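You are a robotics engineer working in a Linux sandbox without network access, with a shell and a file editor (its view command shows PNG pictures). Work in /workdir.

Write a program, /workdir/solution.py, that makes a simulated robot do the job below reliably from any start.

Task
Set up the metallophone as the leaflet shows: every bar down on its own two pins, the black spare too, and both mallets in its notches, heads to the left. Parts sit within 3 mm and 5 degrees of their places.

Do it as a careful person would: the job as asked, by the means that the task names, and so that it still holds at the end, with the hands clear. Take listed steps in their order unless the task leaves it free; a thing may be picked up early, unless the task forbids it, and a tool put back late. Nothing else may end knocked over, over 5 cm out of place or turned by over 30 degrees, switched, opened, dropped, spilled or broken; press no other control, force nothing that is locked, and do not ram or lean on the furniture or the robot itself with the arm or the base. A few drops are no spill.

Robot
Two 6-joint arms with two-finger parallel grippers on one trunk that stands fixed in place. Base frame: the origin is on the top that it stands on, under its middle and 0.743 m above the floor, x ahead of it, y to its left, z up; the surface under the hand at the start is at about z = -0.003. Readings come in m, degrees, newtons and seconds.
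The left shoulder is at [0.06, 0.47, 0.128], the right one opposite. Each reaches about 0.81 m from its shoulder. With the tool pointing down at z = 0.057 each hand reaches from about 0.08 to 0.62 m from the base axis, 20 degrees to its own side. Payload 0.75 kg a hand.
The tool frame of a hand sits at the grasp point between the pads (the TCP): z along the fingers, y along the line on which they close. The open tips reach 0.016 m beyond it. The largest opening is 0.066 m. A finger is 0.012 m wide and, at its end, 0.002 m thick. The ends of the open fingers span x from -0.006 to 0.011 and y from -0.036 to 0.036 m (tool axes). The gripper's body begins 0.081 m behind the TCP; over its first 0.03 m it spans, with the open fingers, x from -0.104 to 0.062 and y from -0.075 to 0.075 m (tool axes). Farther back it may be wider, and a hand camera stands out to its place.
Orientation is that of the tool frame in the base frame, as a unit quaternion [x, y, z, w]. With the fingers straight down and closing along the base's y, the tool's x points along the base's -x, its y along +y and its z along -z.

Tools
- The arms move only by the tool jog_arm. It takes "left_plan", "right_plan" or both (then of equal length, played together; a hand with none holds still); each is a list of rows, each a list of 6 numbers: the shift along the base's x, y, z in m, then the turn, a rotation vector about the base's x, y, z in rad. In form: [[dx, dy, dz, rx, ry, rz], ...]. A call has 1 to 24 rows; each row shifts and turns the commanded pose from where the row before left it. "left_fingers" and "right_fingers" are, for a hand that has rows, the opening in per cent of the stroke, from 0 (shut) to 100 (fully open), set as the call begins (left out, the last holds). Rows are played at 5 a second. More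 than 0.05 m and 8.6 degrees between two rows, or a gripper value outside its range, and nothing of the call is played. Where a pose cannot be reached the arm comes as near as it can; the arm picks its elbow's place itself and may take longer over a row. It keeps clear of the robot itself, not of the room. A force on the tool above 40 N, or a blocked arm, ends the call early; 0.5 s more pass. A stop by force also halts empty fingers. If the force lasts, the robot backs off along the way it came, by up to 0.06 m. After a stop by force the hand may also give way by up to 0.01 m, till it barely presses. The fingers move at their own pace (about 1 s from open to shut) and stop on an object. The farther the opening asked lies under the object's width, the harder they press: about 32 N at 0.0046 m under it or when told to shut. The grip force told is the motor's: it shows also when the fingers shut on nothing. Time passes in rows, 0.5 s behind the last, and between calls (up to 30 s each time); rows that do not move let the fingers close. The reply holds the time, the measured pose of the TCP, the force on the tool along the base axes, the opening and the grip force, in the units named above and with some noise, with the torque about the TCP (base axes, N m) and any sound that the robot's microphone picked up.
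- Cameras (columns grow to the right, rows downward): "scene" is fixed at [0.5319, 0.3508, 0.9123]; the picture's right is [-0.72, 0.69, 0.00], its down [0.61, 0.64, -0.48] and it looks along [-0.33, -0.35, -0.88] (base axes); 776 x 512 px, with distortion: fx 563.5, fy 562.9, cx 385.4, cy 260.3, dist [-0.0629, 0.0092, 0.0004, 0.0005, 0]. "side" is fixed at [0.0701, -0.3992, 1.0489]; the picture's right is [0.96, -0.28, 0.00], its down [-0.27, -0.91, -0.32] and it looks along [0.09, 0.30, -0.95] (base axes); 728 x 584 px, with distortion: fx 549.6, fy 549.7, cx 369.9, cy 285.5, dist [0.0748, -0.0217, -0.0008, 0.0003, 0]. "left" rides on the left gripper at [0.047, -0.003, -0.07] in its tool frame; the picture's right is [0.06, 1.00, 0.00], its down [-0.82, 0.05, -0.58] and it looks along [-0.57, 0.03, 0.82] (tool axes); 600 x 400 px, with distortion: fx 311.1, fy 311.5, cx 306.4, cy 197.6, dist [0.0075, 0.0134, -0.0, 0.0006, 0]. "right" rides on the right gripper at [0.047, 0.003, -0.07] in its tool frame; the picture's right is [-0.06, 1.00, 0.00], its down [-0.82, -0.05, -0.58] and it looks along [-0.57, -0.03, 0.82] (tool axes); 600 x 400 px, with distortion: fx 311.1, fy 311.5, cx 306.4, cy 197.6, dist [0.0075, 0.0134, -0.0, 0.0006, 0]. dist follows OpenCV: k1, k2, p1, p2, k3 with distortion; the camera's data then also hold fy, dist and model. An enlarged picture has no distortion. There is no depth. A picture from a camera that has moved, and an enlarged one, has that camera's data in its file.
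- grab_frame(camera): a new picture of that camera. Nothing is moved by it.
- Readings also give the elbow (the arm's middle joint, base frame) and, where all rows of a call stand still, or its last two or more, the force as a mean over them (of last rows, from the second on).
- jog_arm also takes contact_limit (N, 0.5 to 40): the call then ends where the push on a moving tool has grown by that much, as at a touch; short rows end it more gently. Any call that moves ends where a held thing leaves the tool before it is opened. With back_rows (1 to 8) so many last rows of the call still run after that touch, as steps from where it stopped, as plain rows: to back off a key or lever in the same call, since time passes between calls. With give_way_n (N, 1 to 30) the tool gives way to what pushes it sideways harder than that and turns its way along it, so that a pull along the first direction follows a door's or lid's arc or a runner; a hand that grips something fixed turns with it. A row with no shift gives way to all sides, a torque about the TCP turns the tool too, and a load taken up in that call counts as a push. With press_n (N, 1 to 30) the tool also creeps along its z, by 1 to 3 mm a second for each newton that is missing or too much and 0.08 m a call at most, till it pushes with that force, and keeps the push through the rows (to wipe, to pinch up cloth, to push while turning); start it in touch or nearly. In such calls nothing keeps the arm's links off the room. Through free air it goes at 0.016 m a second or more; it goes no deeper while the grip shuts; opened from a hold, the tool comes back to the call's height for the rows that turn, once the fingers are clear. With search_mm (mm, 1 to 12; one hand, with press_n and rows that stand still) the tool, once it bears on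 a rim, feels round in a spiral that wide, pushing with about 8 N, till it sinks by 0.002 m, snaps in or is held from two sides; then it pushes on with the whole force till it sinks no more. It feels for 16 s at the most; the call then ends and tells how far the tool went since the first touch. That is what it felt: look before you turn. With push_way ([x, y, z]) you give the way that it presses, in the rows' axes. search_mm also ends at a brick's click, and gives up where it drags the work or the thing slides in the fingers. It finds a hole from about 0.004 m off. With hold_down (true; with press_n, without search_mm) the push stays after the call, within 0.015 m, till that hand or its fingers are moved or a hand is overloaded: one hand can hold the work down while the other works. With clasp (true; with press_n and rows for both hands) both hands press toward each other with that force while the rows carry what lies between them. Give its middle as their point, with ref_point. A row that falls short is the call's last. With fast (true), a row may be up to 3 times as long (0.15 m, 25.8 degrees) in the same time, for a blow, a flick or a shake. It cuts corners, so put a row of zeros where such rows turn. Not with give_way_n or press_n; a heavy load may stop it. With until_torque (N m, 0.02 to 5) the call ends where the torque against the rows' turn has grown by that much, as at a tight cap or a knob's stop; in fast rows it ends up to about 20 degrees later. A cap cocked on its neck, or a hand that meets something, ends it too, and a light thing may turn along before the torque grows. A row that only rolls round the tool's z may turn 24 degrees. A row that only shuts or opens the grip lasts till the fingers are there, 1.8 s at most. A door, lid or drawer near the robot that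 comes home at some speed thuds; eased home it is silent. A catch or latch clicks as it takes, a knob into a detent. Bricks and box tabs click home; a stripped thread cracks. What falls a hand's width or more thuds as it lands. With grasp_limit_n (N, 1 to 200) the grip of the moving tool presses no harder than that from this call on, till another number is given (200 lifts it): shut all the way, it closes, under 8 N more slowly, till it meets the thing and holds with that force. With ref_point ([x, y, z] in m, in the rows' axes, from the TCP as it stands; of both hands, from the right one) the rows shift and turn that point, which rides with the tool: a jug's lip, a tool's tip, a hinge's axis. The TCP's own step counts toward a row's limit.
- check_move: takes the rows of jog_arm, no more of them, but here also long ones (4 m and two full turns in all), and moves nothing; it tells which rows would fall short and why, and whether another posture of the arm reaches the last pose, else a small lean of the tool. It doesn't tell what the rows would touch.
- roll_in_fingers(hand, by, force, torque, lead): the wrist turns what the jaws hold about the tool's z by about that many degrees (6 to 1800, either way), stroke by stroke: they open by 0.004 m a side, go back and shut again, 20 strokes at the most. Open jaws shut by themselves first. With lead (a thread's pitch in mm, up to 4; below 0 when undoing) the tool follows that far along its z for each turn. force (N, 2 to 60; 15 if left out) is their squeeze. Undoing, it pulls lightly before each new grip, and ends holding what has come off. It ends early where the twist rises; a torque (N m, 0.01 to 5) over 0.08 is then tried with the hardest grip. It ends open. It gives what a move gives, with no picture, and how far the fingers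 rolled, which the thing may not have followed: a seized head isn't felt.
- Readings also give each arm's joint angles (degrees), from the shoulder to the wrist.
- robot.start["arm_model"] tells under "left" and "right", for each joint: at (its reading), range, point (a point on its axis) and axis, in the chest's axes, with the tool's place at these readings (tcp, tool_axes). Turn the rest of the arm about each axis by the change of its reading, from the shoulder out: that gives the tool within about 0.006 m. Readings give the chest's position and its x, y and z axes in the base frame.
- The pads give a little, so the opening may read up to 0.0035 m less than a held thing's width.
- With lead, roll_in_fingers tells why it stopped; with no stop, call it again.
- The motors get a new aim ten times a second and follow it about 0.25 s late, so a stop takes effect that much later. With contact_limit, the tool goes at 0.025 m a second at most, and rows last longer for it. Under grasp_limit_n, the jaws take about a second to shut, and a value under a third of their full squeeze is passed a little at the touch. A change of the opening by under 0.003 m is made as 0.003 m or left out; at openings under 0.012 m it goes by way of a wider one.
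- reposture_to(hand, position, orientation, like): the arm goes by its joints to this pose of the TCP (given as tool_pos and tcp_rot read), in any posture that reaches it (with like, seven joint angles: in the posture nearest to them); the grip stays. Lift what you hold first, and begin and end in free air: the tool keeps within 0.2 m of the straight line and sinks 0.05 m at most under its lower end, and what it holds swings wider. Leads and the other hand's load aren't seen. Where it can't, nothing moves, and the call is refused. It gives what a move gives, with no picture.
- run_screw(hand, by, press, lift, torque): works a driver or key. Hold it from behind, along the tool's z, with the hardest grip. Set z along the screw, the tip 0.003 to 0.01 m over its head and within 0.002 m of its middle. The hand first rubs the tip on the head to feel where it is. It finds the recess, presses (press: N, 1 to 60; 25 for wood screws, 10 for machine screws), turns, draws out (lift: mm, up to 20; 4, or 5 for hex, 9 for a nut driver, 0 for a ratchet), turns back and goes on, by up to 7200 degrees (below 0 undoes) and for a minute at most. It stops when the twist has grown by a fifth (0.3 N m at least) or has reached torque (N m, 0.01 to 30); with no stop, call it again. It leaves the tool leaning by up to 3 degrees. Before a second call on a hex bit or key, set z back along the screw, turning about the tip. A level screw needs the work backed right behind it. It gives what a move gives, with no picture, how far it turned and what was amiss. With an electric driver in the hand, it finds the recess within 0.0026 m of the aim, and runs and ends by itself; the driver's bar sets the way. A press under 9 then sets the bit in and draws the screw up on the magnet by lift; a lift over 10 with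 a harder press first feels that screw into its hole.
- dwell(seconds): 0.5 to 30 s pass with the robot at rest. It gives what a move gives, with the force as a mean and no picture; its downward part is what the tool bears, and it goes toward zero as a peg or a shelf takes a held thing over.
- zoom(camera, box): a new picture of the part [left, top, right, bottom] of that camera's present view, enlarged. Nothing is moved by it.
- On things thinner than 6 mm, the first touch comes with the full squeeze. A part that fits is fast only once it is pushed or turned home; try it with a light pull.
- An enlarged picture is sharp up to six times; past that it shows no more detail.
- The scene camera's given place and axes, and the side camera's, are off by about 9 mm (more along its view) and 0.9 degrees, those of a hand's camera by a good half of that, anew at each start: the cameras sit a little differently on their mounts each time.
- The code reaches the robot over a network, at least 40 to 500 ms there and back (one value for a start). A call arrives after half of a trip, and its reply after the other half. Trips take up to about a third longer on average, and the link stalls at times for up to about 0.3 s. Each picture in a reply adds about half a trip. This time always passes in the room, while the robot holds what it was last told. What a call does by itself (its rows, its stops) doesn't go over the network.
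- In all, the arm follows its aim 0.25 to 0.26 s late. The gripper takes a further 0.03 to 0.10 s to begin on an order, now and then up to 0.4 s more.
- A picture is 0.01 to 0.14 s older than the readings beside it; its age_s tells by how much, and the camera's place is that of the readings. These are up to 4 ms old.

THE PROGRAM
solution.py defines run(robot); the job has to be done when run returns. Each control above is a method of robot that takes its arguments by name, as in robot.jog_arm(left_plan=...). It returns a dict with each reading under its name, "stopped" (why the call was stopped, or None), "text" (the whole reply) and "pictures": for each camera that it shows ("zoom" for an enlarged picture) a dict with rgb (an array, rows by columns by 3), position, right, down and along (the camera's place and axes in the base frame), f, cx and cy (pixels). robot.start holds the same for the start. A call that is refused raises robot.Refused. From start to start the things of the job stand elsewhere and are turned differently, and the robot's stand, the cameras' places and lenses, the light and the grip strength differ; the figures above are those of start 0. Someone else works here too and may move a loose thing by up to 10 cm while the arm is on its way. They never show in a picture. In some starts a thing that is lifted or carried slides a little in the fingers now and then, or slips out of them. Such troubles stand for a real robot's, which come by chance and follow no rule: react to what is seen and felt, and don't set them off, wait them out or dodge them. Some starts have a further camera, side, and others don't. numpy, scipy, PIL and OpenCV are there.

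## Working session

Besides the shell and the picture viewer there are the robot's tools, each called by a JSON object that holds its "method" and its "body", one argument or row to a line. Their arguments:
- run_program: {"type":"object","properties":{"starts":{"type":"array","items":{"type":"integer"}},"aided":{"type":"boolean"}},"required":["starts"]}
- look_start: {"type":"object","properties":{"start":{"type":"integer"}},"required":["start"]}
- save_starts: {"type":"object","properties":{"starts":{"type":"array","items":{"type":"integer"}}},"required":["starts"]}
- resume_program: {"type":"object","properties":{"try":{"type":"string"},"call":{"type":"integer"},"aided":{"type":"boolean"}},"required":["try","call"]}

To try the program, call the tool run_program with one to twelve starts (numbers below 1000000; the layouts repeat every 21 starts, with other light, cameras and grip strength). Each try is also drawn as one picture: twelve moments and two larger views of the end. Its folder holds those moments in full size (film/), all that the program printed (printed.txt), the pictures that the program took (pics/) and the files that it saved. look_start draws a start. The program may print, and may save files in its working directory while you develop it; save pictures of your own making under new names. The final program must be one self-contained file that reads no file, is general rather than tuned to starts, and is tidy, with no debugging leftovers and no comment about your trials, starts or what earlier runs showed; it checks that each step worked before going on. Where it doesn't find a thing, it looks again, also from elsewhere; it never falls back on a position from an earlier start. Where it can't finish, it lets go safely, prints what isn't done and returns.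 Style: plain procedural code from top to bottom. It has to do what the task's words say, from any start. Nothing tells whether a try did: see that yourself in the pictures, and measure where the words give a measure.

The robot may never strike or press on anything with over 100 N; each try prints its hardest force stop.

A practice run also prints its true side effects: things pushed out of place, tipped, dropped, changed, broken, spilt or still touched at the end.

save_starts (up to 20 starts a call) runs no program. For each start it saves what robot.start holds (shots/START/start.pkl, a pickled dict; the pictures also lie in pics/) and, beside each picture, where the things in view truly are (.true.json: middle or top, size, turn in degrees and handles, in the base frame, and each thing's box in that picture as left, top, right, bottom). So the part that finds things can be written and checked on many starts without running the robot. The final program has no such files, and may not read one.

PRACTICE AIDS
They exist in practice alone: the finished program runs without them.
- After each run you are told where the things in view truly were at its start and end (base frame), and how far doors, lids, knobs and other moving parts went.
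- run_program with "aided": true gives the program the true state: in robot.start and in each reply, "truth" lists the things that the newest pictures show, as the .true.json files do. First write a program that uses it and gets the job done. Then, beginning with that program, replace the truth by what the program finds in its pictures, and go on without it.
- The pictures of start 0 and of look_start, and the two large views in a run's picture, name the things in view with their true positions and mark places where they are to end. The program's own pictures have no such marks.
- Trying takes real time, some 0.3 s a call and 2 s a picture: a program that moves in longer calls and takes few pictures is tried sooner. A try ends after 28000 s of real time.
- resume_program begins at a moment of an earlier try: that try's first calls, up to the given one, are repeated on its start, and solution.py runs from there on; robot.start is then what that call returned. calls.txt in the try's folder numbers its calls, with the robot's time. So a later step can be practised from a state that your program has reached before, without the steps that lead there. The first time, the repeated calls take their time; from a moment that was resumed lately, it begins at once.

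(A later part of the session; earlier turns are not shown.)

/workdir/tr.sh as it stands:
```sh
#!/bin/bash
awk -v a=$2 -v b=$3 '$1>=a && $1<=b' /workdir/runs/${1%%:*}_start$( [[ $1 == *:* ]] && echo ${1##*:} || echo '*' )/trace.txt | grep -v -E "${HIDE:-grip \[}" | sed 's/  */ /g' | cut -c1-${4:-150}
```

```bash
cd /workdir && cat src/g_plan.py src/b_model.py
```

```text
# ---------------------------------------------------------------- choosing the arm, the grip and the way

DEPTH, SLIM = 2 * MM, 5 * MM
OVER = np.diag([-1.0, 1.0, -1.0, 1.0])


def grips_for(part):
    """Tool poses in a part's axes, with the way that the camera faces along it and where along it the tips are."""
    places, rolls = np.arange(60, 171, 22) * MM, (0, -12, 12, -24, 24)
    if part.is_bar:
        places, rolls = np.r_[-66:-18:12, -18:18:6, 18:67:12] * MM, (0, -7, 7, -14, 14)
        places = places[np.abs(places) < part.length / 2 - 6 * MM]
    grips = []
    for way, pitch, roll in product((1, -1), (0, -10, 10, -20, 20, -30, 30), rolls):
        R = turn((0, roll * DEG, 0)) @ turn((pitch * DEG, 0, 0)) @ turn(UP * -way * np.pi / 2) @ DOWN
        deep = part.thick / 2 + DEPTH + part.is_bar * part.width / 2 * np.sin(abs(roll) * DEG)
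        grips += [(pose((0, place, 0), R) @ pose(UP * deep - TIP), way, place, roll) for place in places]
    return [np.array(column) for column in zip(*grips)]


def riding(tools, points):
    """Where points of the hand are at each of many tool poses."""
    return points @ tools[:, :3, :3].transpose(0, 2, 1) + tools[:, None, :3, 3]


def room_for_fingers(tools, opening, width, shape):
    """For each tool pose, how near the fingers come to a shape as they go down and shut."""
    inside = list(product((-5, 5), np.linspace(width / 2, opening / 2, 3) / MM, (0, -7, -14)))
    outside = [(x * (5 + 0.27 * up) - 0.1 * up, opening / 2 / MM + 1.7 + 0.37 * up, -up) for x in (-1, 0, 1)
               for up in (0, 7, 15, 25, 40)]
    points = np.array([(x, side * y, z) for x, y, z in inside + outside for side in (-1, 1)]) * MM + TIP
    points = riding(tools, points)
    middle = points.reshape(-1, 3).mean(0)
    near = [s for s in shape if distance_to([s], middle) < norm(points - middle).max() + 0.01]
    return distance_to(near, points).min(1)


def room_for_hand(job, tools):
    """For each tool pose, how near the gripper's body comes to the frame, the racks and the robot's own post."""
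    bulk = placed([block(0, 20, 185, 95, 0, FELT + PIN_HEIGHT, 'wood', 0)], job.frame)
    bulk += [block(0, 0, 900, 900, 0, 28, 'wood', 0), block(0, 0, 45, 45, 0, 100, 'black', 0), block(-20, 0, 35, 20, 0, 400, 'black', 0)]
    body = np.array(list(product((-104, -50, 0, 62), (-75, 0, 75), (-81,)))) * MM
    return distance_to(bulk, riding(tools, body)).min(1)


def loose_parts(job, but):
    return [part for part in job.parts if part is not but and part.rest is None and part.score >= 0.5]


def obstacles(job, part):
    """The solids that the fingers have to keep clear of, but for the flat tops that parts lie on."""
    loose = [s for other in loose_parts(job, part) for s in placed(other.shape, other.T)]
    return placed(scenery(job, part)[1:], job.frame) + loose


def room_at_shoulders(job, tools, opening):
    """For each tool pose, how far the fingers are from the zones around the arms' feet that they may not enter."""
    corners = np.array(list(product((-0.007, 0.007), (-opening / 2 - 0.008, opening / 2 + 0.008), (-0.025,))))
    return np.min([norm((riding(tools, corners) - arm.points[1])[..., :2]) for arm in job.arms], (0, 2)) - 0.131


def lack(room, wanted, scale):
    return ((wanted * MM - room).clip(0) / (scale * MM)) ** 2


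def stance_costs(job, part, T, grips, openings, use):
    """For a part at T: what each grip costs with each arm (inf if that can't do it), and the best opening for it."""
    tools = T @ grips
    high = tools + pose(UP * max(TRAVEL - T[2, 3], 0.04)) - np.eye(4)
    low = np.array([stretch(arm, tools) for arm in job.arms])
    reach = np.maximum(low, [stretch(arm, high) - 6 * MM for arm in job.arms])
    lean = np.arccos(np.clip(-tools[:, 2, 2], -1, 1))
    costs = lack(REACH - reach, 37, 35) + lack(low, 195, 10) + (lean / (22 * DEG)) ** 2
    costs += [lack(ELBOW_ROOM - elbow_out(arm, high), 0, 12) for arm in job.arms]
    costs[(reach > REACH - 3 * MM) | (low < FOLDED) | ~use] = np.inf
    open_to, live = np.full(len(grips), openings[0]), np.isfinite(costs).any(0)
    if live.any():
        shape, tools, cramp = obstacles(job, part), tools[live], []
        for opening in openings:
            room = np.minimum(room_for_fingers(tools, opening, part.width, shape), (opening - part.width) / 2)
            cramp.append(lack(room, 5, 3) + lack(room, 8, 30) + lack(room_at_shoulders(job, tools, opening), 20, 10))
        open_to[live] = np.array(openings)[np.argmin(cramp, 0)]
        costs[:, live] += np.min(cramp, 0) + lack(room_for_hand(job, tools), 15, 7)
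    return costs, open_to


def posture_cost(job, arm, T, opening):
    """What a tool pose costs as the robot itself reckons it, by its readings; inf if the joints can't take it."""
    joints = joints_for(arm, T, 9 * DEG)
    return np.inf if joints is None else lack(room_at_shoulders(job, tool_at(arm, joints)[0][None], opening), 13, 3.5)[0]


def best_move(job, part, start, goals, onward=None, allowed=True):
    """The cheapest way to carry a part with one grip to one of its seats, or of other goals with their onward costs."""
    (grips, ways, places, rolls), seating = part.grips, onward is None
    if part.is_bar:
        hole = part.keys[1, 1] - ways * places + TIP[0]
        liking = np.minimum(((hole - 0.02) / 0.016) ** 2, 9 if seating else 2) + (np.abs(places) - 0.018).clip(0) / 0.008
        liking += places.clip(-0.018, 0.018) * start[2, 1] / (1.5 * MM) + (rolls / 7) ** 2
    else:
        liking = ((places - 0.11) / 0.05) ** 2 + 4 * (ways < 0)
    liking = liking + sum(2 * (np.abs(places - place) < 7 * MM) for place in part.missed)
    use = (rolls == 0) | (not (seating and part.is_bar))
    slack = np.array([5] if len(part.missed) % 2 else [20, 13, 8, 5]) * MM
    taking, openings = stance_costs(job, part, start, grips, part.width + slack, use)
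    taking = np.where(allowed, taking, np.inf)
    use = np.isfinite(taking).any(0)
    if not seating:
        use &= (taking + liking).min(0) < (taking + liking).min() + 8
    costs = np.array([taking + liking + stance_costs(job, part, goal, grips, [part.width + SLIM], use)[0] for goal in goals])
    costs += 0 if seating else np.reshape(onward, (-1, 1, 1))
    for k, arm in enumerate(job.arms):
        facing = (start @ grips)[:, :3, 0] @ tool_pose(arm)[:3, 0]
        costs[:, k] += 0.6 if arm.parked else 0.25 * (1 - facing)
    best, least = None, np.inf
    for g, a, k in zip(*np.unravel_index(np.argsort(costs, None)[:300], costs.shape)):
        if costs[g, a, k] >= least:
            break
        cost = costs[g, a, k] + sum(posture_cost(job, job.arms[a], T @ grips[k], openings[k]) for T in (start, goals[g]))
        if cost < least:
            best, least = SimpleNamespace(cost=cost, arm=job.arms[a], grip=grips[k], way=ways[k], place=places[k], tries=0,
                                          opening=openings[k], goal=inv(job.frame) @ goals[g], seating=seating), cost
    return best


def seats_of(job, part):
    rolls = (0,) if part.is_bar else (0, -12, 12, -24, 24, -36, 36)
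    return [rolled(job.frame @ part.seat, roll) for roll in rolls]


def lay_bys(job, part):
    """Free places on the frame's board where a part can be laid down, the roomiest first."""
    x, y, yaw = (v.ravel() for v in np.meshgrid(np.arange(-150, 151, 10) * MM, np.arange(-100, -39, 6) * MM,
                                                np.arange(0, 180, 10) * DEG))
    half = norm(part.ends[1] - part.ends[0]) / 2
    local = [(a, b) for a in (-0.01, 0.01) for b in np.linspace(-half, half, 15)]
    across, along = np.array(local + [(a, b) for a in (-0.024, 0.024) for b in (-0.02, 0, 0.02)]).T
    cos, sin = np.cos(yaw)[:, None], np.sin(yaw)[:, None]
    points = np.stack(np.broadcast_arrays(x[:, None] + cos * across - sin * along, y[:, None] + sin * across + cos * along,
                                          np.reshape([0.025, 0.045], (2, 1, 1))), -1)
    low = [s for s in placed(obstacles(job, part), inv(job.frame)) if s.colour != 'pin']
    room = np.minimum(distance_to(low, points).min((0, 2)), (y + 0.118 - 0.02 * np.abs(np.cos(yaw))) / 2).clip(None, 0.02)
    best = [k for k in apart(np.c_[x, y, 0.06 * yaw], room - 0.02 * np.abs(x), 0.035, 9) if room[k] > 5 * MM]
    height = BOARD * MM + part.belly
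    return [job.frame @ flat(x[k], y[k], height, yaw[k] + flip) @ pose(-part.ends.mean(0)) for k in best for flip in (0, np.pi)]


def relays_for(job, part):
    """The free places from which a part can be seated, each with what that costs."""
    relays = [(place, best_move(job, part, place, seats_of(job, part))) for place in lay_bys(job, part)]
    return [(place, move.cost + 3) for place, move in relays if move]


def on_edge(T):
    return abs(T[2, 0]) > 0.64


def on_another(job, part, place):
    """Whether a bar may lie on top of another one at some place along it."""
    there = part.T @ pose((0, place, 0))
    return part.is_bar and any(other.is_bar and gap_between(there, other, other.T) < 0.022 for other in loose_parts(job, part))


def hemmed_in(job, part):
    """Whether a bar lies on the table and has just been missed twice."""
    return part.is_bar and len(part.missed) % 3 == 2 and part.T[2, 3] < 0.01 and not over_frame(job, part.T, 0)


def to_be_turned(part):
    return part.face_down and part.turnings < 5


def plan_move(job, part):
    """Straight to the seat if one grip does that well, else by way of a place where it can be taken anew."""
    if to_be_turned(part) or on_edge(part.T):
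        T = level(part.T) if on_edge(part.T) else part.T
        options = [best_move(job, part, T, [T], [0])]
    else:
        options = [best_move(job, part, part.T, seats_of(job, part))]
        if options[0] is None or options[0].cost > 9:
            relays = relays_for(job, part)
            options.append(relays and best_move(job, part, part.T, *zip(*relays)))
    options = [move for move in options if move]
    if not options:
        part.score = 0.0
        raise Setback('the %s is out of reach' % part.name)
    return min(options, key=lambda move: move.cost)


def wrist_strain(arm, T):
    """How far a tool pose twists the wrist, or straightens it so that it can't be steered."""
    joints = joints_for(arm, T, 15 * DEG)
    return np.inf if joints is None else norm(joints[[3, 5]]) + 6 * max(40 * DEG - joints[4], 0)


def plan_hand_over(job, giver, taker):
    """The pose in the air at which the taker gets a bar by its other face, and its move from there to the board."""
    bar, (_, ways, places, rolls) = giver.held, giver.held.grips
    beside = (ways * (places - giver.move.place) > 0.035) & (rolls == 0)
    allowed = np.array([beside & (arm is taker) for arm in job.arms])
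    moves = [best_move(job, bar, place, [place], [onward], allowed) for place, onward in relays_for(job, bar)]
    facing = turn((-np.sign(taker.points[1, 1]) * np.pi / 2, 0, 0))
    meetings = [pose((MIDDLE, 0, 0.22), facing @ turn(UP * spin * DEG)) for spin in range(0, 360, 30)]
    for move in sorted(filter(None, moves), key=lambda move: move.cost):
        strains = [max(wrist_strain(taker, T @ move.grip), wrist_strain(giver, T @ OVER @ inv(giver.grip))) for T in meetings]
        if min(strains) < np.inf:
            return meetings[np.argmin(strains)], move
    raise Setback('the hands cannot pass the %s' % bar.name)


# ---------------------------------------------------------------- shapes of the things (sizes in mm)

COLOURS = {'red': (175, 35, 38), 'orange': (215, 105, 35), 'yellow': (205, 165, 35), 'green': (45, 125, 50),
           'teal': (35, 135, 135), 'blue': (35, 65, 150), 'purple': (95, 45, 135), 'black': (38, 38, 38),
           'wood': (165, 120, 75), 'felt': (95, 35, 36), 'pin': (24, 24, 24), 'table': (195, 185, 160),
           'shade': (105, 80, 55), 'ball': (30, 70, 150), 'stick': (205, 160, 105)}
GLOSSY = ['red', 'orange', 'yellow', 'green', 'teal', 'blue', 'purple', 'black', 'ball']
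SCALE = list(zip(GLOSSY, 'CDEFGAB'))
PITCH, LONGEST, SHORTER, BAR_LINE = 27.0, 172.0, 6.5, 27.0
BAR_WIDTH, BAR_THICK, HOLE, NODE = 20.0, 5.0, 3.0, 0.276
BOARD, FELT, PIN_HEIGHT = 10.0, 42.7, 15.0
SPARE_SEAT, SPARE_LENGTH = (112.0, 104.0, 22.6), 114.0
NOTCH_BLOCKS, NOTCH_LINE, NOTCH_APART, NOTCH_FLOOR, NOTCH_TOP = (-75.0, 85.0), -88.5, 15.5, 24.0, 31.3
HEAD, STICK, STICK_END, HEAD_SEAT = 10.7, 3.35, 233.0, -110.0
FINGER = np.array([(13.5, 14.4, -13.4), (7.4, 1.9, 16.1), (7.4, 0.2, 16.1), (-2.3, 0.05, 15.8), (-15.8, 3.8, -21.4)]) * MM


def solid(kind, centre, half, colour, trust=1.0, slant=0.0, taper=1.0):
    """A box, an upright rod, a lying stick, a ball or a hole; trust is the weight of its edges in a fit."""
    A = np.diag(np.asarray(half, float) * MM)
    A[1, 0] = slant * A[0, 0]
    if kind == 'stick':
        kind, A = 'rod', A[:, [2, 0, 1]]
    return SimpleNamespace(kind=kind, c=np.asarray(centre, float) * MM, A=A, colour=colour, trust=trust, taper=taper)


def block(x, y, half_x, half_y, foot, top, colour, trust, slant=0.0):
    return solid('box', (x, y, (foot + top) / 2), (half_x, half_y, (top - foot) / 2), colour, trust, slant)


def placed(shape, T, trust=1.0):
    return [SimpleNamespace(**{**vars(s), 'c': moved(T, s.c), 'A': T[:3, :3] @ s.A, 'trust': s.trust * trust}) for s in shape]


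def distance_to(shape, points):
    """How far points are from the nearest solid of a shape; below 0 inside one."""
    best = np.full(points.shape[:-1], 1.0)
    for s in shape:
        if s.kind != 'hole':
            B = np.linalg.inv(s.A)
            beyond = (np.abs((points - s.c) @ B.T) - 1) / norm(B)
            best = np.minimum(best, norm(beyond.clip(0)) + beyond.max(-1).clip(None, 0))
    return best


def bar_shape(colour, length):
    """A bar about its middle: x across it, y along it and toward the top of its letter."""
    half = np.array((BAR_WIDTH, length, BAR_THICK)) / 2
    holes = [solid('hole', (0, side * NODE * length, half[2]), (HOLE, HOLE, 2 * half[2]), colour, 2.5) for side in (-1, 1)]
    return [solid('box', (0, 0, 0), half, colour)] + holes


def mallet_shape():
    """A mallet about the middle of its head, the stick along y."""
    return [solid('ball', (0, 0, 0), (HEAD, HEAD, HEAD), 'ball', 2.0),
            solid('stick', (0, (STICK_END + HEAD) / 2, 0), (STICK, (STICK_END - HEAD) / 2, STICK), 'stick', 0.15)]


def pin_shape(x, y, foot):
    return [solid('rod', (x, y, foot + 5.75), (1.8, 1.8, 5.75), 'pin'),
            solid('rod', (x, y, foot + PIN_HEIGHT - 1.75), (1.8, 1.8, 1.75), 'pin', taper=0.45)]


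def frame_shape():
    """The frame over the middle of its foot: x from the long bars to the short ones, y away from the player."""
    parts = [block(0, 0, 189.7, 117.7, 0, BOARD, 'wood', 0.4)]
    for side in (-1, 1):
        y, slant = BAR_LINE + side * NODE * (LONGEST - 6 * SHORTER), -side * NODE * SHORTER / PITCH
        parts += [block(0, y, 180, 6, BOARD, FELT - 2.7, 'wood', 0, slant),
                  block(0, y, 180, 4.85, FELT - 2.7, FELT, 'felt', 1, slant),
                  block(side * 176, BAR_LINE, 5, 36.7 - side * 11.7, BOARD, 38, 'wood', 0)]
        for x in PITCH * np.arange(-6, 7):
            parts += pin_shape(x, y + slant * x, FELT)
        x, y, top = np.add(SPARE_SEAT, (side * NODE * SPARE_LENGTH, 0, 0))
        parts += [block(x, y, 5.7, 9.7, BOARD, top, 'felt', 0.7)] + pin_shape(x, y, top)
    for x in NOTCH_BLOCKS:
        parts.append(block(x, NOTCH_LINE, 4.85, 28.25, BOARD, NOTCH_FLOOR, 'wood', 0.5))
        for y, half in ((0, 11.25), (-24.2, 4.05), (24.2, 4.05)):
            parts.append(block(x, NOTCH_LINE + y, 4.85, half, NOTCH_FLOOR, NOTCH_TOP, 'wood', 0.5))
    return parts


def finger_outline(width):
    """The edges by which the hand's camera sees the two fingers, in the tool's axes."""
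    parts = []
    for side in (-1, 1):
        points = (FINGER + (0, width / 2, 0)) * (1, side, 1)
        for a, b, out in zip(points, points[1:], ((1, 0, 1), (1, 0, 1), (0, -side, 0), (0, -side, 0))):
            A = np.array([out, np.cross(out, b - a), (b - a) / 2]).T
            parts.append(SimpleNamespace(kind='line', c=(a + b) / 2, A=A, colour='pin', trust=1.0, taper=1.0))
    return parts


def on_axis(*places):
    return np.array([(0, y, 0) for y in places]) * MM


def make_part(name, seat, **facts):
    """A part lies along its y. Its keys are the points that must meet the seat, which takes it from the height entry.

    play is how far across and along a seated part may seem to be from the middle of its seat; sinks is how far it may
    sink into the pads of the fingers.
    """
    return SimpleNamespace(name=name, seat=seat, T=None, score=0.0, rest=None, ruled_out=[], missed=[], goes=0,
                           strayed_from=None, face_down=False, turnings=0, **facts)


def make_bar(name, colour, letter, length, seat, yaw):
    return make_part(name, flat(*np.add(seat, (0, 0, BAR_THICK / 2)) * MM, yaw), is_bar=True, colour=colour, letter=letter,
                     length=length * MM, width=BAR_WIDTH * MM, thick=BAR_THICK * MM, belly=BAR_THICK / 2 * MM,
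                     shape=bar_shape(colour, length), play=(2.6 * MM, 2.6 * MM), sinks=2.2 * MM,
                     ends=on_axis(-length / 2, length / 2), keys=on_axis(-NODE * length, NODE * length), entry=PIN_HEIGHT * MM)


def make_mallet(name, side):
    seat = flat(*np.array((HEAD_SEAT, NOTCH_LINE + side * NOTCH_APART, NOTCH_FLOOR + STICK)) * MM, -np.pi / 2)
    return make_part(name, seat, is_bar=False, colour='ball', width=2 * STICK * MM, thick=2 * STICK * MM, belly=HEAD * MM, shape=mallet_shape(),
                     ends=on_axis(-HEAD, STICK_END), keys=on_axis(*np.subtract(NOTCH_BLOCKS, HEAD_SEAT)),
                     entry=(NOTCH_TOP - NOTCH_FLOOR) * MM, play=(2.7 * MM, 0.02), sinks=5 * MM)


def leaflet_steps():
    """The parts in the leaflet's order, each with its seat in the frame's axes."""
    parts = [make_bar('spare black bar', 'black', 'F#', SPARE_LENGTH, SPARE_SEAT, -np.pi / 2)]
    for k in range(13):
        colour, letter = SCALE[k % 7]
        name = ('long ' if k < 7 else 'short ') + colour + ' bar'
        parts.append(make_bar(name, colour, letter, LONGEST - k * SHORTER, ((k - 6) * PITCH, BAR_LINE, FELT + 0.3), 0.0))
    return parts + [make_mallet('first mallet', 1), make_mallet('second mallet', -1)]
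```

```bash
cd /workdir && cat src/d_arm.py; cat x_drop.py; cat t65.py; cat ed.py; cat build.py
```

```text
# ---------------------------------------------------------------- the arms

STROKE, TIP = 0.066, np.array([0.0025, 0.0, 0.016])
LINK, WRIST, FOLDED, REACH, ELBOW_ROOM = 0.303, 0.2, 0.172, 0.592, 0.028
DOWN = np.diag([-1.0, 1.0, -1.0])
TRAVEL, MIDDLE = 0.088, 0.3
POSTS = [(15, 0.32, 0.25, 24), (35, 0.22, 0.25, 28), (78, 0.24, 0.25, 28), (52, 0.41, 0.25, 18)]


class Setback(Exception):
    """A step didn't work out; the job goes on from what is then seen."""


def make_arm(robot, name):
    """offset is what the true joint angles have more than the read ones; side is where each joint is in its play."""
    model, start = robot.start['arm_model'][name], robot.start
    live = [k for k, (low, high) in enumerate(model['range']) if high > low]
    chest = pose(start['chest position'], np.array(start['chest axes']).T)
    home = pose(model['tcp'], Rotation.from_matrix(np.array(model['tool_axes']).T).as_matrix())
    arm = SimpleNamespace(robot=robot, name=name, live=live, zero=np.radians(model['at'])[live], home=chest @ home,
                          limits=np.radians(model['range'])[live], points=moved(chest, model['point'])[live],
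                          axes=unit(np.array(model['axis'])[live] @ chest[:3, :3].T), offset=np.zeros(6),
                          side=np.zeros(6), held=None, grip=None, move=None, parked=False, adrift=True, finger_fits=[],
                          posts=list(POSTS))
    note_readings(arm, start)
    arm.mount = arm.told_mount = inv(tool_pose(arm)) @ view_of(start['pictures'][name]).T
    return arm


def note_readings(arm, reply):
    read = pose(reply[arm.name + '_tool_pos'], Rotation.from_quat(reply[arm.name + '_tcp_rot']).as_matrix())
    arm.joints = solve_joints(arm, read, np.radians(reply[arm.name + '_joint angles'])[arm.live])
    arm.width = reply[arm.name + '_gripper_width']


def tool_at(arm, joints):
    """The tool's pose at these joint angles, and how it shifts and turns with each of them."""
    T, axes, points = np.eye(4), [], []
    for axis, point, angle in zip(arm.axes, arm.points, joints - arm.zero):
        axes.append(T[:3, :3] @ axis)
        points.append(moved(T, point))
        R = cv2.Rodrigues(axis * angle)[0]
        T = T @ pose(point - R @ point, R)
    T = T @ arm.home
    return T, np.r_[np.cross(axes, T[:3, 3] - points).T, np.transpose(axes)]


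def tool_pose(arm):
    return tool_at(arm, arm.joints + arm.offset)[0]


def step_between(A, B):
    """The shift and the turn, both in the base's axes, that lead from one pose to another."""
    return np.r_[B[:3, 3] - A[:3, 3], turn_of(B @ inv(A))]


def solve_joints(arm, T, joints):
    """The joint angles near the given ones that bring the tool nearest to T."""
    for _ in range(30):
        here, J = tool_at(arm, joints)
        miss = step_between(here, T)
        if norm(miss) < 1e-5:
            break
        change = np.linalg.solve(J.T @ J + 1e-5 * np.eye(6), J.T @ miss)
        joints = joints + change / max(1, np.abs(change).max() / 0.4)
    return joints


def wrist_of(arm, T):
    """The way from the shoulder to the wrist, for one tool pose or an array of them."""
    return T[..., :3, 3] - WRIST * T[..., :3, 2] - arm.points[1]


def stretch(arm, T):
    return norm(wrist_of(arm, T))


def elbow_out(arm, T):
    """How far the elbow of a folded arm swings out beyond the robot's side, where a wall may be."""
    wrist = wrist_of(arm, T)
    slope = np.arcsin(unit(wrist)[..., 2]) + np.arccos(np.minimum(norm(wrist) / (2 * LINK), 1))
    return LINK * np.minimum(np.cos(slope), 0) * unit(wrist[..., :2])[..., 1] * np.sign(arm.points[1, 1])


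def within_limits(arm, joints, margin):
    return np.all((joints > arm.limits[:, 0] + margin) & (joints < arm.limits[:, 1] - margin))


def joints_for(arm, T, margin=2 * DEG):
    """The joint readings that put the tool at T with the elbow up, or None."""
    if not FOLDED < stretch(arm, T) < REACH + 5 * MM:
        return None
    x, y, _ = wrist_of(arm, T)
    joints = np.r_[np.arctan2(y, x) * arm.axes[0, 2], np.radians([15, 75, 0, 90, 0])]
    joints[5] = yaw_of(inv(tool_at(arm, joints)[0]) @ T) * (arm.axes[5] @ arm.home[:3, 2])
    joints = wrap(solve_joints(arm, T, joints) - arm.offset)
    return joints if within_limits(arm, joints, margin) else None


def jog(arm, rows, opening=None):
    order = {arm.name + '_plan': [[float(v) for v in row] for row in rows]}
    if opening is not None:
        order[arm.name + '_fingers'] = float(np.clip(100 * opening / STROKE, 0, 100))
    reply = arm.robot.jog_arm(**order)
    note_readings(arm, reply)
    arm.parked = False
    if reply['stopped']:
        arm.side = np.zeros(6)
        raise Setback('the %s arm was stopped: %s' % (arm.name, reply['stopped']))


def play_and_sag(arm, joints):
    """How far friction makes each joint trail its command, and how far the arm's weight bends it."""
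    lever = norm((tool_at(arm, joints)[0][:3, 3] - arm.points[1])[:2])
    return np.radians([0.33, 0.33 + 0.85 * lever, 0.4, 0.18, 0.18, 0.33]), np.radians([0, 1.7 * lever, 0.6, 0, 0, 0])


def aim_for(arm, joints, side):
    """The command that leaves the joints at these angles when they bear on this side of their play."""
    play, sag = play_and_sag(arm, joints)
    return joints + play * side - sag


def line(arm, start, end, bow=0.0, turn_midway=False):
    """Tool poses along a line from one joint command to another; the line may bow along x."""
    first, last = (tool_at(arm, aim)[0][:3, 3] for aim in (start, end))
    poses = []
    for u in np.linspace(0, 1, 25):
        shares = np.r_[[u] * 5, np.clip(3 * u - 1, 0, 1) if turn_midway else u]
        position = first + u * (last - first) + (4 * u * (1 - u) * bow, 0, 0)
        poses.append(pose(position, tool_at(arm, start + shares * (end - start))[0][:3, :3]))
    return poses


def rows_along(poses, pace, least=2):
    """Rows that lead along some poses, easing in and out; pace is their mean length."""
    steps = np.array([step_between(a, b) for a, b in zip(poses, poses[1:])])
    way = np.r_[0, np.cumsum(np.maximum(norm(steps[:, :3]) / pace, norm(steps[:, 3:]) / (5 * DEG)) + 1e-9)]
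    t = np.linspace(0, 1, max(least, int(np.ceil(way[-1]))) + 1)
    stops = []
    for at in np.interp(t * t * (3 - 2 * t) * way[-1], way, np.arange(len(way))):
        k = min(int(at), len(steps) - 1)
        stops.append(pose(poses[k][:3, 3] + (at - k) * steps[k, :3], turn((at - k) * steps[k, 3:]) @ poses[k][:3, :3]))
    return [step_between(a, b) for a, b in zip(stops, stops[1:])]


def play_rows(arm, rows, settle, opening=None):
    rows = rows + [np.zeros(6)] * settle
    first = (len(rows) - 1) % 24 + 1
    jog(arm, rows[:first], opening)
    for k in range(first, len(rows), 24):
        jog(arm, rows[k:k + 24])


def take_up(arm, side):
    """Rows that bring the joints to bear on one side of their play without moving them."""
    if np.abs(side - arm.side).max() < 0.05:
        return []
    return rows_along(line(arm, aim_for(arm, arm.joints, arm.side), aim_for(arm, arm.joints, side)), 0.02, 3)


def joints_near(arm, T):
    """The joint readings for a pose near the present one; on the way up they may stop short at their limits."""
    goal, rising = solve_joints(arm, T, arm.joints + arm.offset) - arm.offset, (T - tool_pose(arm))[2, 3] > 0.01
    if stretch(arm, T) > REACH + 8 * MM or not (rising or within_limits(arm, goal, 0)):
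        raise Setback('the %s arm is at the end of its reach' % arm.name)
    return np.clip(goal, *arm.limits.T)


def go(arm, T, pace=0.012, settle=4):
    """A short straight move of the tool; a joint is not reversed for a trifle."""
    start, change = arm.joints, joints_near(arm, T) - arm.joints
    change[(change * arm.side <= 0) & (np.abs(change) < 0.12 * DEG)] = 0
    side = np.where(change == 0, arm.side, np.sign(change))
    rows = rows_along(line(arm, aim_for(arm, start, side), aim_for(arm, start + change, side)), pace)
    play_rows(arm, take_up(arm, side) + rows, settle)
    arm.side = side


def come_down(arm, T, gain=1.0):
    """An exact move: its last stretch is straight down, and on it the joints bear on the same side every time."""
    goal = joints_near(arm, T)
    fall = goal - solve_joints(arm, shifted(T, UP * 8 * MM), goal + arm.offset) + arm.offset
    goal, side = arm.joints + gain * (goal - arm.joints), np.where(np.abs(fall) > 0.05 * DEG, np.sign(fall), 1.0)
    aims = [aim_for(arm, arm.joints, arm.side), aim_for(arm, goal - fall - 0.15 * DEG * side, -side),
            aim_for(arm, goal - fall, side), aim_for(arm, goal, side)]
    rows = [row for a, b, least in zip(aims, aims[1:], (4, 2, 5)) for row in rows_along(line(arm, a, b), 0.012, least)]
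    play_rows(arm, rows, 4)
    arm.side = side


def lowest_point(arm, T):
    tip = moved(T, TIP)[2]
    return tip if arm.held is None else min(tip, moved(T @ arm.grip, arm.held.ends)[:, 2].min() - arm.held.belly)


def lifted(arm, T, height=TRAVEL, like=()):
    """A tool pose raised till the hand and its load are at a height.

    It gives way to or from the shoulder, so that the arm is no more stretched or folded than is safe or than at some poses.
    """
    reach = max([REACH + 4 * MM] + [stretch(arm, other) for other in like])
    room = max([ELBOW_ROOM + 6 * MM] + [elbow_out(arm, other) for other in like or [T]])
    T = shifted(T, UP * max(height - lowest_point(arm, T), 0))
    outward = unit(wrist_of(arm, T) * [1, 1, 0]) * MM
    while stretch(arm, T) > reach and T[2, 3] < arm.points[1, 2] + 0.3:
        T = shifted(T, -outward)
    while elbow_out(arm, T) > room:
        T = shifted(T, outward)
    return T


def rise(arm, height=TRAVEL, settle=0):
    here = tool_pose(arm)
    if lowest_point(arm, here) < height - 0.012:
        go(arm, lifted(arm, here, height), 0.015, settle=settle)


def travel(arm, T, settle=4):
    """Takes the tool over the things to T, clear of what stands around the table's middle.

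    Empty fingers are opened on the way, and a mallet is turned midway.
    """
    goal = joints_for(arm, T)
    if goal is None:
        raise Setback('the %s arm does not reach there' % arm.name)
    rise(arm)
    side = np.where(np.abs(goal - arm.joints) > 0.1 * DEG, np.sign(goal - arm.joints), arm.side)
    a, b = tool_pose(arm)[:3, 3], T[:3, 3]
    unwieldy = arm.held is not None and not arm.held.is_bar and abs(goal[5] - arm.joints[5]) > 30 * DEG
    bow = (MIDDLE - (a[0] + b[0]) / 2) * np.clip((abs(a[1] - b[1]) - 0.1) / 0.3 + unwieldy, 0, 0.6)
    aim = aim_for(arm, goal, side)
    poses = line(arm, aim_for(arm, arm.joints, arm.side), aim, bow, unwieldy)
    floor = min(lowest_point(arm, poses[0]), lowest_point(arm, poses[-1]))
    humps = 0.04 * unwieldy * np.sin(np.linspace(0, np.pi, len(poses)))
    poses = [lifted(arm, stop, floor + hump, (poses[0], poses[-1])) for stop, hump in zip(poses, humps)]
    play_rows(arm, rows_along(poses, 0.03), settle, None if arm.held else STROKE)
    play, sag = play_and_sag(arm, goal)
    arm.side = np.clip((aim + sag - arm.joints) / play, -1, 1)
    if norm(step_between(tool_pose(arm), T)[:3]) > 0.04:
        raise Setback('the %s arm did not get there' % arm.name)


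def stance(arm, azimuth, radius, height, lean=0):
    """The tool at a distance from the shoulder, its camera looking outward; azimuth (inward) and lean are in degrees."""
    way = -np.sign(arm.points[1, 1]) * azimuth * DEG
    x, y, _ = arm.points[1] + radius * np.array([np.cos(way), np.sin(way), 0])
    return pose((x, y, height), turn(UP * way) @ turn((0, lean * DEG, 0)) @ DOWN)


def park(arm):
    if not arm.parked:
        travel(arm, stance(arm, 7, 0.27, 0.22), 0)
        arm.parked = True


def look(arm):
    """A picture from the hand, placed where the camera is believed to be."""
    view = view_of(arm.robot.grab_frame(camera=arm.name)['pictures'][arm.name])
    arm.joints = solve_joints(arm, view.T @ inv(arm.told_mount), arm.joints)
    view.T = tool_pose(arm) @ arm.mount
    hide_fingers(view, arm.mount, arm.width if arm.held is None else arm.held.width - MM)
    return view

_play_rows = play_rows
DBG.rng = None; DBG.dropped = {}
def play_rows(arm, rows, settle, opening=None):
    if DBG.rng is None: DBG.rng = np.random.default_rng(int(abs(arm.told_mount[0, 3] + arm.joints.sum()) * 1e6) + SEED)
    if arm.held is not None and sys._getframe(1).f_code.co_name == 'travel' and DBG.dropped.get(arm.held.name, 0) < (1 if arm.held.is_bar else MALLET) and len(rows) > 6:
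        DBG.dropped[arm.held.name] = DBG.dropped.get(arm.held.name, 0) + 1
        if DBG.rng.random() < CHANCE or not arm.held.is_bar:
            k = int(DBG.rng.integers(1, min(len(rows) - 3, 8)))
            _play_rows(arm, rows[:k], 0); tr('DROP', arm.held.name, tool_pose(arm)[:3, 3] / MM); arm.held.goes = 1
            jog(arm, rows[k:k + 4], arm.held.width + 0.004); jog(arm, np.zeros((2, 6)), 0.0); arm.side = np.zeros(6)
            DBG.setbacks = getattr(DBG, 'setbacks', 0) - 1
            raise Setback('the DROP')
    _play_rows(arm, rows, settle, opening)
SEED, CHANCE, MALLET = 2, 1.0, 2
_advance2 = advance
def advance(job, part):
    if part.goes > 9: part.goes = 20; return
    _advance2(job, part)
def print(*a, _p=print, **k):
    if not (a and a[0] == 'Setback:'): _p(*a, **k)
from vw import *
def case(run,n):
    L=load(run); st=pickle.loads(L['states'][max(k for k in L['states'] if k<=n)])
    job=SimpleNamespace(parts=leaflet_steps(),frame_shape=frame_shape(),**st['job'])
    for p,f in zip(job.parts,st['parts']): vars(p).update(f)
    f=max([f for f in L['fits'] if f['n']==n and f['what']=='ball'][:1],key=lambda f:f['support']); v=view_for(L,f)
    part=job.parts[-1]; part.rest=None; part.T=level(v.T@f['T'])
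    return L,job,part,v
for run,n in [('037:102',707),('037:102',711),('037:102',713),('037:102',722),('037:102',732),('037:100',821),('037:100',823),('037:100',907),('033:7',1037),('033:5',1214)][int(sys.argv[1])::2]:
    try: L,job,part,v=case(run,n)
    except ValueError: print('none',run,n); continue
    ax=unit(np.cross([0,1,0],moved(inv(part.T),v.T[:3,3]))); out=[]
    for a in (8,4,0,-4,-8,-12,-16):
        f=fit_part(job,v,part,part.T@pose(rotation=turn(ax*a*DEG)),(1,2,1),(1,1,0.7),2)
        out.append('%.0f:%.2f'%(np.degrees(np.arcsin(f.T[2,1])),f.support))
    print(run,n,*out)
def sub(f,a,b,n=1):
    f='/workdir/src/'+[x for x in __import__('os').listdir('/workdir/src') if x.startswith(f+'_')][0]
    s=open(f).read(); assert s.count(a)>=1,(f,a); open(f,'w').write(s.replace(a,b) if n==0 else s.replace(a,b,n))
def redo(f,name,text):
    f='/workdir/src/'+[x for x in __import__('os').listdir('/workdir/src') if x.startswith(f+'_')][0]
    s=open(f).read(); a=s.index('\ndef '+name+'(')+1; b=s.find('\n\n\n',a); b=len(s)-1 if b<0 else b
    open(f,'w').write(s[:a]+text.strip('\n')+s[b:] if text else s[:a-3]+s[b:])
import glob,sys
s=''.join(open(f).read() for f in sorted(glob.glob('/workdir/src/[a-y]_*.py')))
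if len(sys.argv)>1 and sys.argv[1]=='debug':
    d=open('/workdir/src/z_debug.py').read()
    if len(sys.argv)>2: d=d.replace('ONLY = None','ONLY = '+sys.argv[2])
    if len(sys.argv)>3: d=d.replace('LIMIT = 6','LIMIT = '+sys.argv[3])
    if len(sys.argv)>4:
        import pickle,base64,zlib
        run,call=sys.argv[4].split('@'); L=pickle.load(open(glob.glob(f'/workdir/runs/{run}*/log.pkl')[0],'rb'))
        blob=base64.b64encode(zlib.compress(pickle.dumps(dict(call=int(call),state=L['states'][int(call)],start=L['start']))))
        d=d.replace('RESUME = None','import base64, zlib; RESUME = pickle.loads(zlib.decompress(base64.b64decode(%r)))'%blob)
    import os
    if os.environ.get('EXTRA'): d+=open(os.environ['EXTRA']).read()
    s+=d
compile(s,'solution.py','exec'); open('/workdir/solution.py','w').write(s); print(len(s.splitlines()),'lines')
```

```bash
cd /workdir && HIDE="spot|worth" ./tr.sh 037:111 725 760 220 | head -80; cat src/z_debug.py
```

```text
 725 1741.5 fit#668 ball sup 0.99 n 63 off 1.0 [0.4 1.7 3.8] [-1.1 0. 0.1] 1.0 1.0
 725 1741.5 tip [ 1.9 100.8 11.7] True
 726 1744.9 go r [377.5 -46.8 34.9] left [ 0.2 -1.2 2.1] [ 0.3 -0.2 0.1] w 26.9
 727 1744.9 fit#669 ball sup 0.98 n 72 off 0.4 [0.2 0.7 0.3] [ 0.4 -0. -0.1] 1.0 0.9
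 727 1744.9 tip [ -0.6 104.1 -4. ] True
 729 1749.6 go r [377.2 -48.6 58.3] left [-0.5 -0.7 -2.5] [-0.1 0.1 0.2] w 5.4
 730 1751.2 go r [376.7 -49.3 114.3] left [0.5 0. 1.4] [ 0. 0. -0.] w 5.4
 730 1751.2 deliver
 731 1752.9 DROP second mallet [253.7 -45. 117.6]
 733 1755.9 SETBACK the DROP
 733 1755.9 advance ======== second mallet
 733 1755.9 plan right cost 4.5 way 1 place 104 open 12 lean 12 seat
 733 1755.9 inspect
 734 1759.3 travel r [ 108.4 -112.9 103.7] left [0. 0.9 5.6] [ 0.9 -0.1 -0.3] w 66.0
 735 1759.3 fit#670 frame sup 0.86 n 181 off 1.4 [ 3.7 1.3 -0.5] [-0.3 -0.2 0.1] 
 735 1759.3 fit#671 frame sup 0.51 n 109 off 1.5 [-1. -1. -1.2] [0.3 0.3 0.3] 
 735 1759.3 fit#672 frame sup 0.57 n 111 off 2.1 [0.6 0.6 0.7] [-0.9 -0.2 -0. ] 
 735 1759.3 misfit 24.87 [2.6 2.6]
 735 1759.3 fit#673 ball sup 0.00 n 0 off 0.0 [0. 0. 0.] [ 0. -0. -0.] 
 735 1759.3 fit#674 ball sup 0.00 n 0 off 0.0 [0. 0. 0.] [ 0. 0. -0.] 
 735 1759.3 fit#675 ball sup 0.00 n 0 off 0.0 [0. 0. 0.] [-0. 0. -0.] 
 735 1759.3 fit#676 ball sup 0.00 n 0 off 0.0 [0. 0. 0.] [-0. -0. 0.] 
 735 1759.3 fit#677 ball sup 0.00 n 0 off 0.0 [0. 0. 0.] [0. 0. 0.] 
 735 1759.3 fit#678 ball sup 0.00 n 0 off 0.0 [0. 0. 0.] [ 0. 0. -0.] 
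 735 1759.3 fit#679 ball sup 0.96 n 12 off 0.4 [ 0.3 0.5 -3.1] [2.7 0. 0.1] 1.0 0.2
 735 1759.3 seat? second mallet False [-138.3 -32.3 23.2 -151.3 -33. 30.8]
 735 1759.3 fit#680 red sup 1.00 n 38 off 0.2 [-0.1 0. 0. ] [ 0. -0. 0.1] 1.0 1.0
 735 1759.3 seat? long red bar True [-1. -0.3 -0. -1.3 -0.3 0. ]
 735 1759.3 fit#681 orange sup 0.88 n 34 off 0.3 [-0.2 0. 0. ] [0. 0. 0.1] 0.8 1.0
 735 1759.3 seat? long orange bar True [-1.4 0.5 0. -1.6 0.5 0. ]
 735 1759.3 fit#682 yellow sup 1.00 n 37 off 0.7 [ 0.5 -0.1 -0. ] [ 0. -0. 0.2] 1.0 1.0
 735 1759.3 seat? long yellow bar True [-0.5 -0.7 -0.1 -1. -0.7 -0. ]
 735 1759.3 fit#683 green sup 0.98 n 46 off 0.3 [-0.1 0.3 -0. ] [ 0. -0. 0.] 1.0 1.0
 735 1759.3 seat? long green bar True [-1.3 0.1 -0. -1.5 0.1 -0. ]
 735 1759.3 at [225.2 82.4 48.9] yaw -177.7 tilt 2.7 roll -0 
 735 1759.3 plan right cost 2.5 way 1 place 148 open 20 lean 0 seat
 735 1759.3 inspect
 736 1766.3 travel r [232.2 -86.3 117.6] left [-0.8 -1.3 1.5] [ 0.1 0.3 -0.2] w 66.0
 737 1766.3 fit#684 frame sup 0.81 n 317 off 1.5 [-4.5 -0.4 0.5] [ 0.4 0.3 -0.1] 
 737 1766.3 fit#685 frame sup 0.38 n 162 off 2.3 [2.9 0.9 3.2] [-0.4 -0.7 0.1] 
 737 1766.3 fit#686 frame sup 0.48 n 171 off 1.5 [-2. -1.4 -2. ] [-0.2 0.4 0.1] 
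 737 1766.3 misfit 154.89 [23.2 30.8]
 737 1766.3 fit#687 ball sup 0.94 n 35 off 0.6 [-0.3 1. -1.9] [1.9 0. 0.5] 0.9 1.0
 737 1766.3 seat? second mallet False [-132.1 -31.4 20.8 -160.7 -34.1 26.1]
 737 1766.3 fit#688 red sup 1.00 n 66 off 0.2 [-0. 0. -0.] [ 0. -0. -0.1] 1.0 1.0 1.0
 737 1766.3 seat? long red bar True [-1.1 -0.3 -0.1 -1.3 -0.3 -0. ]
 737 1766.3 fit#689 orange sup 0.93 n 65 off 0.3 [-0.1 -0.1 -0. ] [0. 0. 0.1] 0.9 1.0 1.0
 737 1766.3 seat? long orange bar True [-1.4 0.4 -0. -1.8 0.4 -0. ]
 737 1766.3 fit#690 yellow sup 0.89 n 63 off 0.3 [ 0.1 -0.2 -0. ] [ 0. -0. 0.] 0.8 1.0 1.0
 737 1766.3 seat? long yellow bar True [-0.4 -0.9 -0. -0.9 -0.9 -0. ]
 737 1766.3 fit#691 green sup 0.97 n 106 off 0.2 [-0.1 -0.2 0. ] [-0. 0. 0.] 1.0 1.0 1.0
 737 1766.3 seat? long green bar True [-1.3 -0.1 0. -1.6 -0.1 0. ]
 737 1766.3 at [215.6 81.5 47. ] yaw -172.0 tilt 1.9 roll -0 
 737 1766.3 plan right cost 5.8 way 1 place 60 open 27 lean 0 seat
 737 1766.3 grasp
 738 1772.0 travel r [223.6 24.9 109.5] left [ 0.3 -1.7 -1.6] [-0.2 -0. 0.1] w 66.0
 740 1777.3 down r [223.5 25.6 80.2] left [-1.2 -0. 1.2] [ 0.2 0. -0.1] w 26.9
 741 1777.3 fit#692 ball sup 0.68 n 30 off 1.4 [ 2.7 0.5 -1.1] [0.3 0. 0.1] 0.7 0.6
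 741 1777.3 tip [-1.3 59.3 17.6] True
 742 1780.8 go r [221. 24.1 58.8] left [1.3 0.5 7. ] [ 0.2 0. -0.3] w 27.2
 743 1780.8 fit#693 ball sup 0.51 n 28 off 1.0 [1.2 0.5 2.7] [-0.6 0. 0.7] 0.5 0.5
 743 1780.8 fit#694 ball sup 0.97 n 71 off 3.1 [ 0.7 18.2 15.3] [-3. -0. 0.1] 1.0 1.0
 743 1780.8 tip [ -2.1 42.2 -11.2] True
 745 1785.8 go r [216.7 27. 86.8] left [ 0.2 -3.8 -7.9] [-1.1 -0. -0.1] w 5.1
 746 1787.0 go r [216.9 23.2 103.9] left [ 0. -0.3 -0.9] [ 0.2 0. -0. ] w 5.1
 746 1787.0 deliver
 747 1789.5 travel r [ 88.5 -1.8 111.6] left [4.9 1.3 3.6] [ 0.4 -0.1 -0.8] w 5.1
 748 1789.5 fit#695 ball sup 1.00 n 27 off 0.4 [-0. -0.5 0. ] [-0.2 0. -0.1] 1.0 1.0
 748 1789.5 grip [ -0.1 39.7 -11.4] w 5.1
 748 1789.5 fit#696 frame sup 0.70 n 77 off 1.2 [ 3.7 -0.6 1.4] [ 0. -0.4 0.1] 
 748 1789.5 fit#697 frame sup 0.70 n 78 off 0.4 [ 3.8 -0.7 1.5] [-0.2 -0.4 0.1] 
 748 1789.5 fit#698 frame sup 0.40 n 45 off 1.0 [ 0.7 -2.1 0.1] [-0. -0.1 0. ] 
 748 1789.5 fit#699 frame sup 0.45 n 50 off 1.4 [-1.1 2.8 -0.2] [ 0.1 -0.1 -0.1] 
 748 1789.5 seat_load
 749 1795.8 down r [88.1 19.3 43.5] left [ 0.3 -1.7 3.9] [-0.2 0.2 0. ] w 5.1
 750 1795.8 fit#700 ball sup 0.98 n 27 off 0.1 [-0. -0. 0.1] [-0.1 -0. 0. ] 1.0 1.0
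 750 1795.8 grip [ -0.1 39.8 -11.4] w 5.1
 750 1795.8 fit#701 frame sup 0.86 n 29 off 1.1 [-0.9 -0.5 1.4] [-0.1 0.2 0.1] 
 750 1795.8 misfit 2.21 [14.3 14.9]
 751 1800.5 down r [88.1 19.3 43.5] left [-0.9 1.5 2. ] [ 0.2 0. -0.1] w 5.1


# ---- development hooks
import pickle, sys, traceback, time as _time
np.set_printoptions(suppress=True, linewidth=200, precision=1)
DBG = SimpleNamespace(trace=None, fits=[], moves=[], pics=0, calls=0, t=0.0, job=None, depth=0, truth=[], t0=_time.time())
def tr(*a):
    print('%4d %6.1f' % (DBG.calls, DBG.t), ' ' * DBG.depth, *a, file=DBG.trace, flush=True)
class Spy:
    def __init__(self, robot): self.r = robot; self.start = robot.start; self.Refused = robot.Refused
    def __getattr__(self, name):
        def call(**kw):
            out = getattr(self.r, name)(**kw); DBG.calls += 1; DBG.t = out.get('time', DBG.t)
            for p in out.get('pictures', {}).values(): DBG.pics += 1; p['n'] = DBG.calls
            if name == 'jog_arm':
                DBG.moves.append((DBG.calls, kw, {k: v for k, v in out.items() if k not in ('pictures', 'text', 'truth')}))
                if out['stopped'] or 'out of reach' in out['text']: tr('!!', out['stopped'], [v for k, v in out.items() if 'reach' in k])
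                extra = [k for k in out if 'sound' in k or 'heard' in k]
                if extra: tr('SOUND', [(k, out[k]) for k in extra])
            if 'truth' in out: DBG.truth.append((DBG.calls, out['truth']))
            return out
        return call
_view_of = view_of
def view_of(p):
    v = _view_of(p); v.n = p.get('n', 0); return v
_fit_pose = fit_pose
def fit_pose(view, T0, shape, cov, others=(), ground='table'):
    f = _fit_pose(view, T0, shape, cov, others, ground)
    what = 'fingers' if shape[0].kind == 'line' else 'frame' if len(shape) > 9 else shape[0].colour
    slim = lambda S: [(s.kind, s.c.astype(np.float32), s.A.astype(np.float32), s.colour, s.trust, s.taper) for s in S]
    DBG.fits.append(dict(n=view.n, what=what, T0=T0, T=f.T.copy(), cov=cov, shape=slim(shape), others=slim(others), ground=ground, VT=view.T.copy(),
                         hidden=cv2.imencode('.png', view.hidden)[1], support=f.support, count=f.count, off=f.off, caller=sys._getframe(2).f_code.co_name))
    d = twist_of(inv(T0) @ f.T)
    back = ' '.join('%.1f' % f.good[f.edges.owner == k].mean() for k in range(len(shape)) if (f.edges.owner == k).any()) if len(shape) < 4 and f.count else ''
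    tr('fit#%d %s sup %.2f n %d off %.1f' % (len(DBG.fits) - 1, what, f.support, f.count, f.off), d[:3] / MM, d[3:] / DEG, back)
    return f
def _wrap(name, after=None, before=None):
    inner = globals()[name]
    def outer(*a, **k):
        if before is not False: tr(name, *([before(*a, **k)] if before else []))
        DBG.depth += before is not False
        try: out = inner(*a, **k)
        finally: DBG.depth -= before is not False
        if after: after(out, *a, **k)
        return out
    globals()[name] = outer
def _res(tag):
    def after(out, arm, T, *a, **k):
        d = step_between(T, tool_pose(arm)); tr(tag, arm.name[0], T[:3, 3] / MM, 'left', d[:3] / MM, d[3:] / DEG, 'w %.1f' % (arm.width / MM))
    return after
_wrap('go', _res('go'), False); _wrap('come_down', _res('down'), False); _wrap('travel', _res('travel'), False)
_wrap('misfit', lambda o, *a: tr('misfit %.2f' % (o[0] / MM), o[1] / MM), False)
_wrap('plan_move', lambda m, job, part: tr('plan', m.arm.name, 'cost %.1f way %d place %.0f open %.0f lean %.0f' % (m.cost, m.way, m.place / MM, m.opening / MM, np.degrees(np.arccos(min(1, -m.grip[2, 2])))), 'seat' if m.seating else 'RELAY'), False)
_wrap('spot', lambda o, job, view, area, part, h, *a: tr('spot h %.0f' % (h / MM), ' '.join('%s:%.2f' % (t.name[0] + '-' + t.name.split()[1], s) for t, T, s in o)), False)
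_wrap('calibrate', lambda o, job, arm: tr('mount', twist_of(arm.mount @ inv(arm.told_mount))[:3] / MM, 'offset', arm.offset / DEG))
_wrap('inspect', lambda o, job, part, m: tr('at', part.T[:3, 3] / MM, 'yaw %.1f tilt %.1f roll %.0f' % (yaw_of(level(part.T)) / DEG, np.degrees(np.arcsin(part.T[2, 1])), np.degrees(np.arctan2(-part.T[2, 0], part.T[2, 2]))), 'SEATED' if part.rest is not None else ''))
_wrap('note_seat', lambda o, job, part, T: tr('seat?', part.name, o, ((moved(inv(job.frame @ part.seat) @ T, part.keys) - part.keys) / MM).ravel()), False)
_wrap('worth', lambda o, *a: tr('worth %.2f' % o), False)
_wrap('slip_in', lambda o, *a: tr('slip_in', o), False)
_wrap('sight_again', lambda o, job, arm, part: tr('tip', moved(inv(part.T) @ tool_pose(arm), TIP) / MM, o), False)
_wrap('sight_load', lambda o, job, arm, *a: tr('grip', moved(inv(arm.grip), TIP) / MM, 'w %.1f' % (arm.width / MM)), False)
for _n in ('grasp', 'deliver', 'seat_load', 'lay_down', 'let_go', 'put_back', 'turn_over', 'lay_flat', 'coax_free', 'locate_frame', 'search', 'review'): _wrap(_n)
DBG.states = {}
RESUME = None
def _keep(job, part=None):
    DBG.job = job
    if all(a.held is None for a in job.arms):
        DBG.states[DBG.calls] = pickle.dumps(dict(job={k: getattr(job, k) for k in ('frame', 'frame_in_doubt')},
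            parts=[{k: getattr(p, k) for k in ('T', 'score', 'rest', 'ruled_out', 'missed', 'strayed_from', 'face_down')} for p in job.parts],
            arms=[{k: getattr(a, k) for k in ('offset', 'side', 'mount', 'told_mount', 'joints', 'width', 'parked', 'adrift')} for a in job.arms]))
    return '======== ' + part.name if part else ''
_wrap('advance', None, _keep); _wrap('centre', None, _keep); _wrap('stand_clear', None, _keep)
_Setback_init = Setback.__init__
LIMIT = 6
def _count(self, *a):
    tr('SETBACK', *a); _Setback_init(self, *a); DBG.setbacks = getattr(DBG, 'setbacks', 0) + 1
    if DBG.setbacks > LIMIT: raise KeyboardInterrupt
Setback.__init__ = _count
ONLY = None
_set_up = set_up
def set_up(job, part):
    if RESUME and not DBG.job:
        DBG.job = job; state = pickle.loads(RESUME['state']); vars(job).update(state['job']); DBG.calls = DBG.first = RESUME['call']
        for things, facts in ((job.parts, state['parts']), (job.arms, state['arms'])):
            for thing, fact in zip(things, facts): vars(thing).update(fact)
        for arm in job.arms: arm.finger_fits = [0] * 3
    if ONLY is None or job.parts.index(part) in ONLY: _set_up(job, part)
_run = run
def run(robot):
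    DBG.trace = open('trace.txt', 'w')
    spy = Spy(robot)
    if RESUME:
        spy.start = RESUME['start']
        for p in spy.start['pictures'].values(): p['rgb'] = np.zeros(p['rgb'], np.uint8)
    DBG.start = {**{k: v for k, v in spy.start.items() if k != 'truth'}, 'pictures': {c: {**p, 'rgb': np.shape(p['rgb'])} for c, p in spy.start['pictures'].items()}}
    try: _run(spy)
    except KeyboardInterrupt: print('cut short by the setback limit')
    except Exception: traceback.print_exc(file=sys.stdout); raise
    finally:
        print('setbacks', getattr(DBG, 'setbacks', 0), 'calls', DBG.calls, 'pics', DBG.pics, 'robot time %.0f real %.0f' % (DBG.t, _time.time() - DBG.t0))
        job = DBG.job
        state = job and dict(frame=job.frame, mounts=[a.mount for a in job.arms], offsets=[a.offset for a in job.arms], rest=[p.rest for p in job.parts])
        pickle.dump(dict(fits=DBG.fits, moves=DBG.moves, state=state, truth=DBG.truth, states=DBG.states, start=DBG.start, first=getattr(DBG, 'first', 0), last=DBG.calls), open('log.pkl', 'wb'))
```

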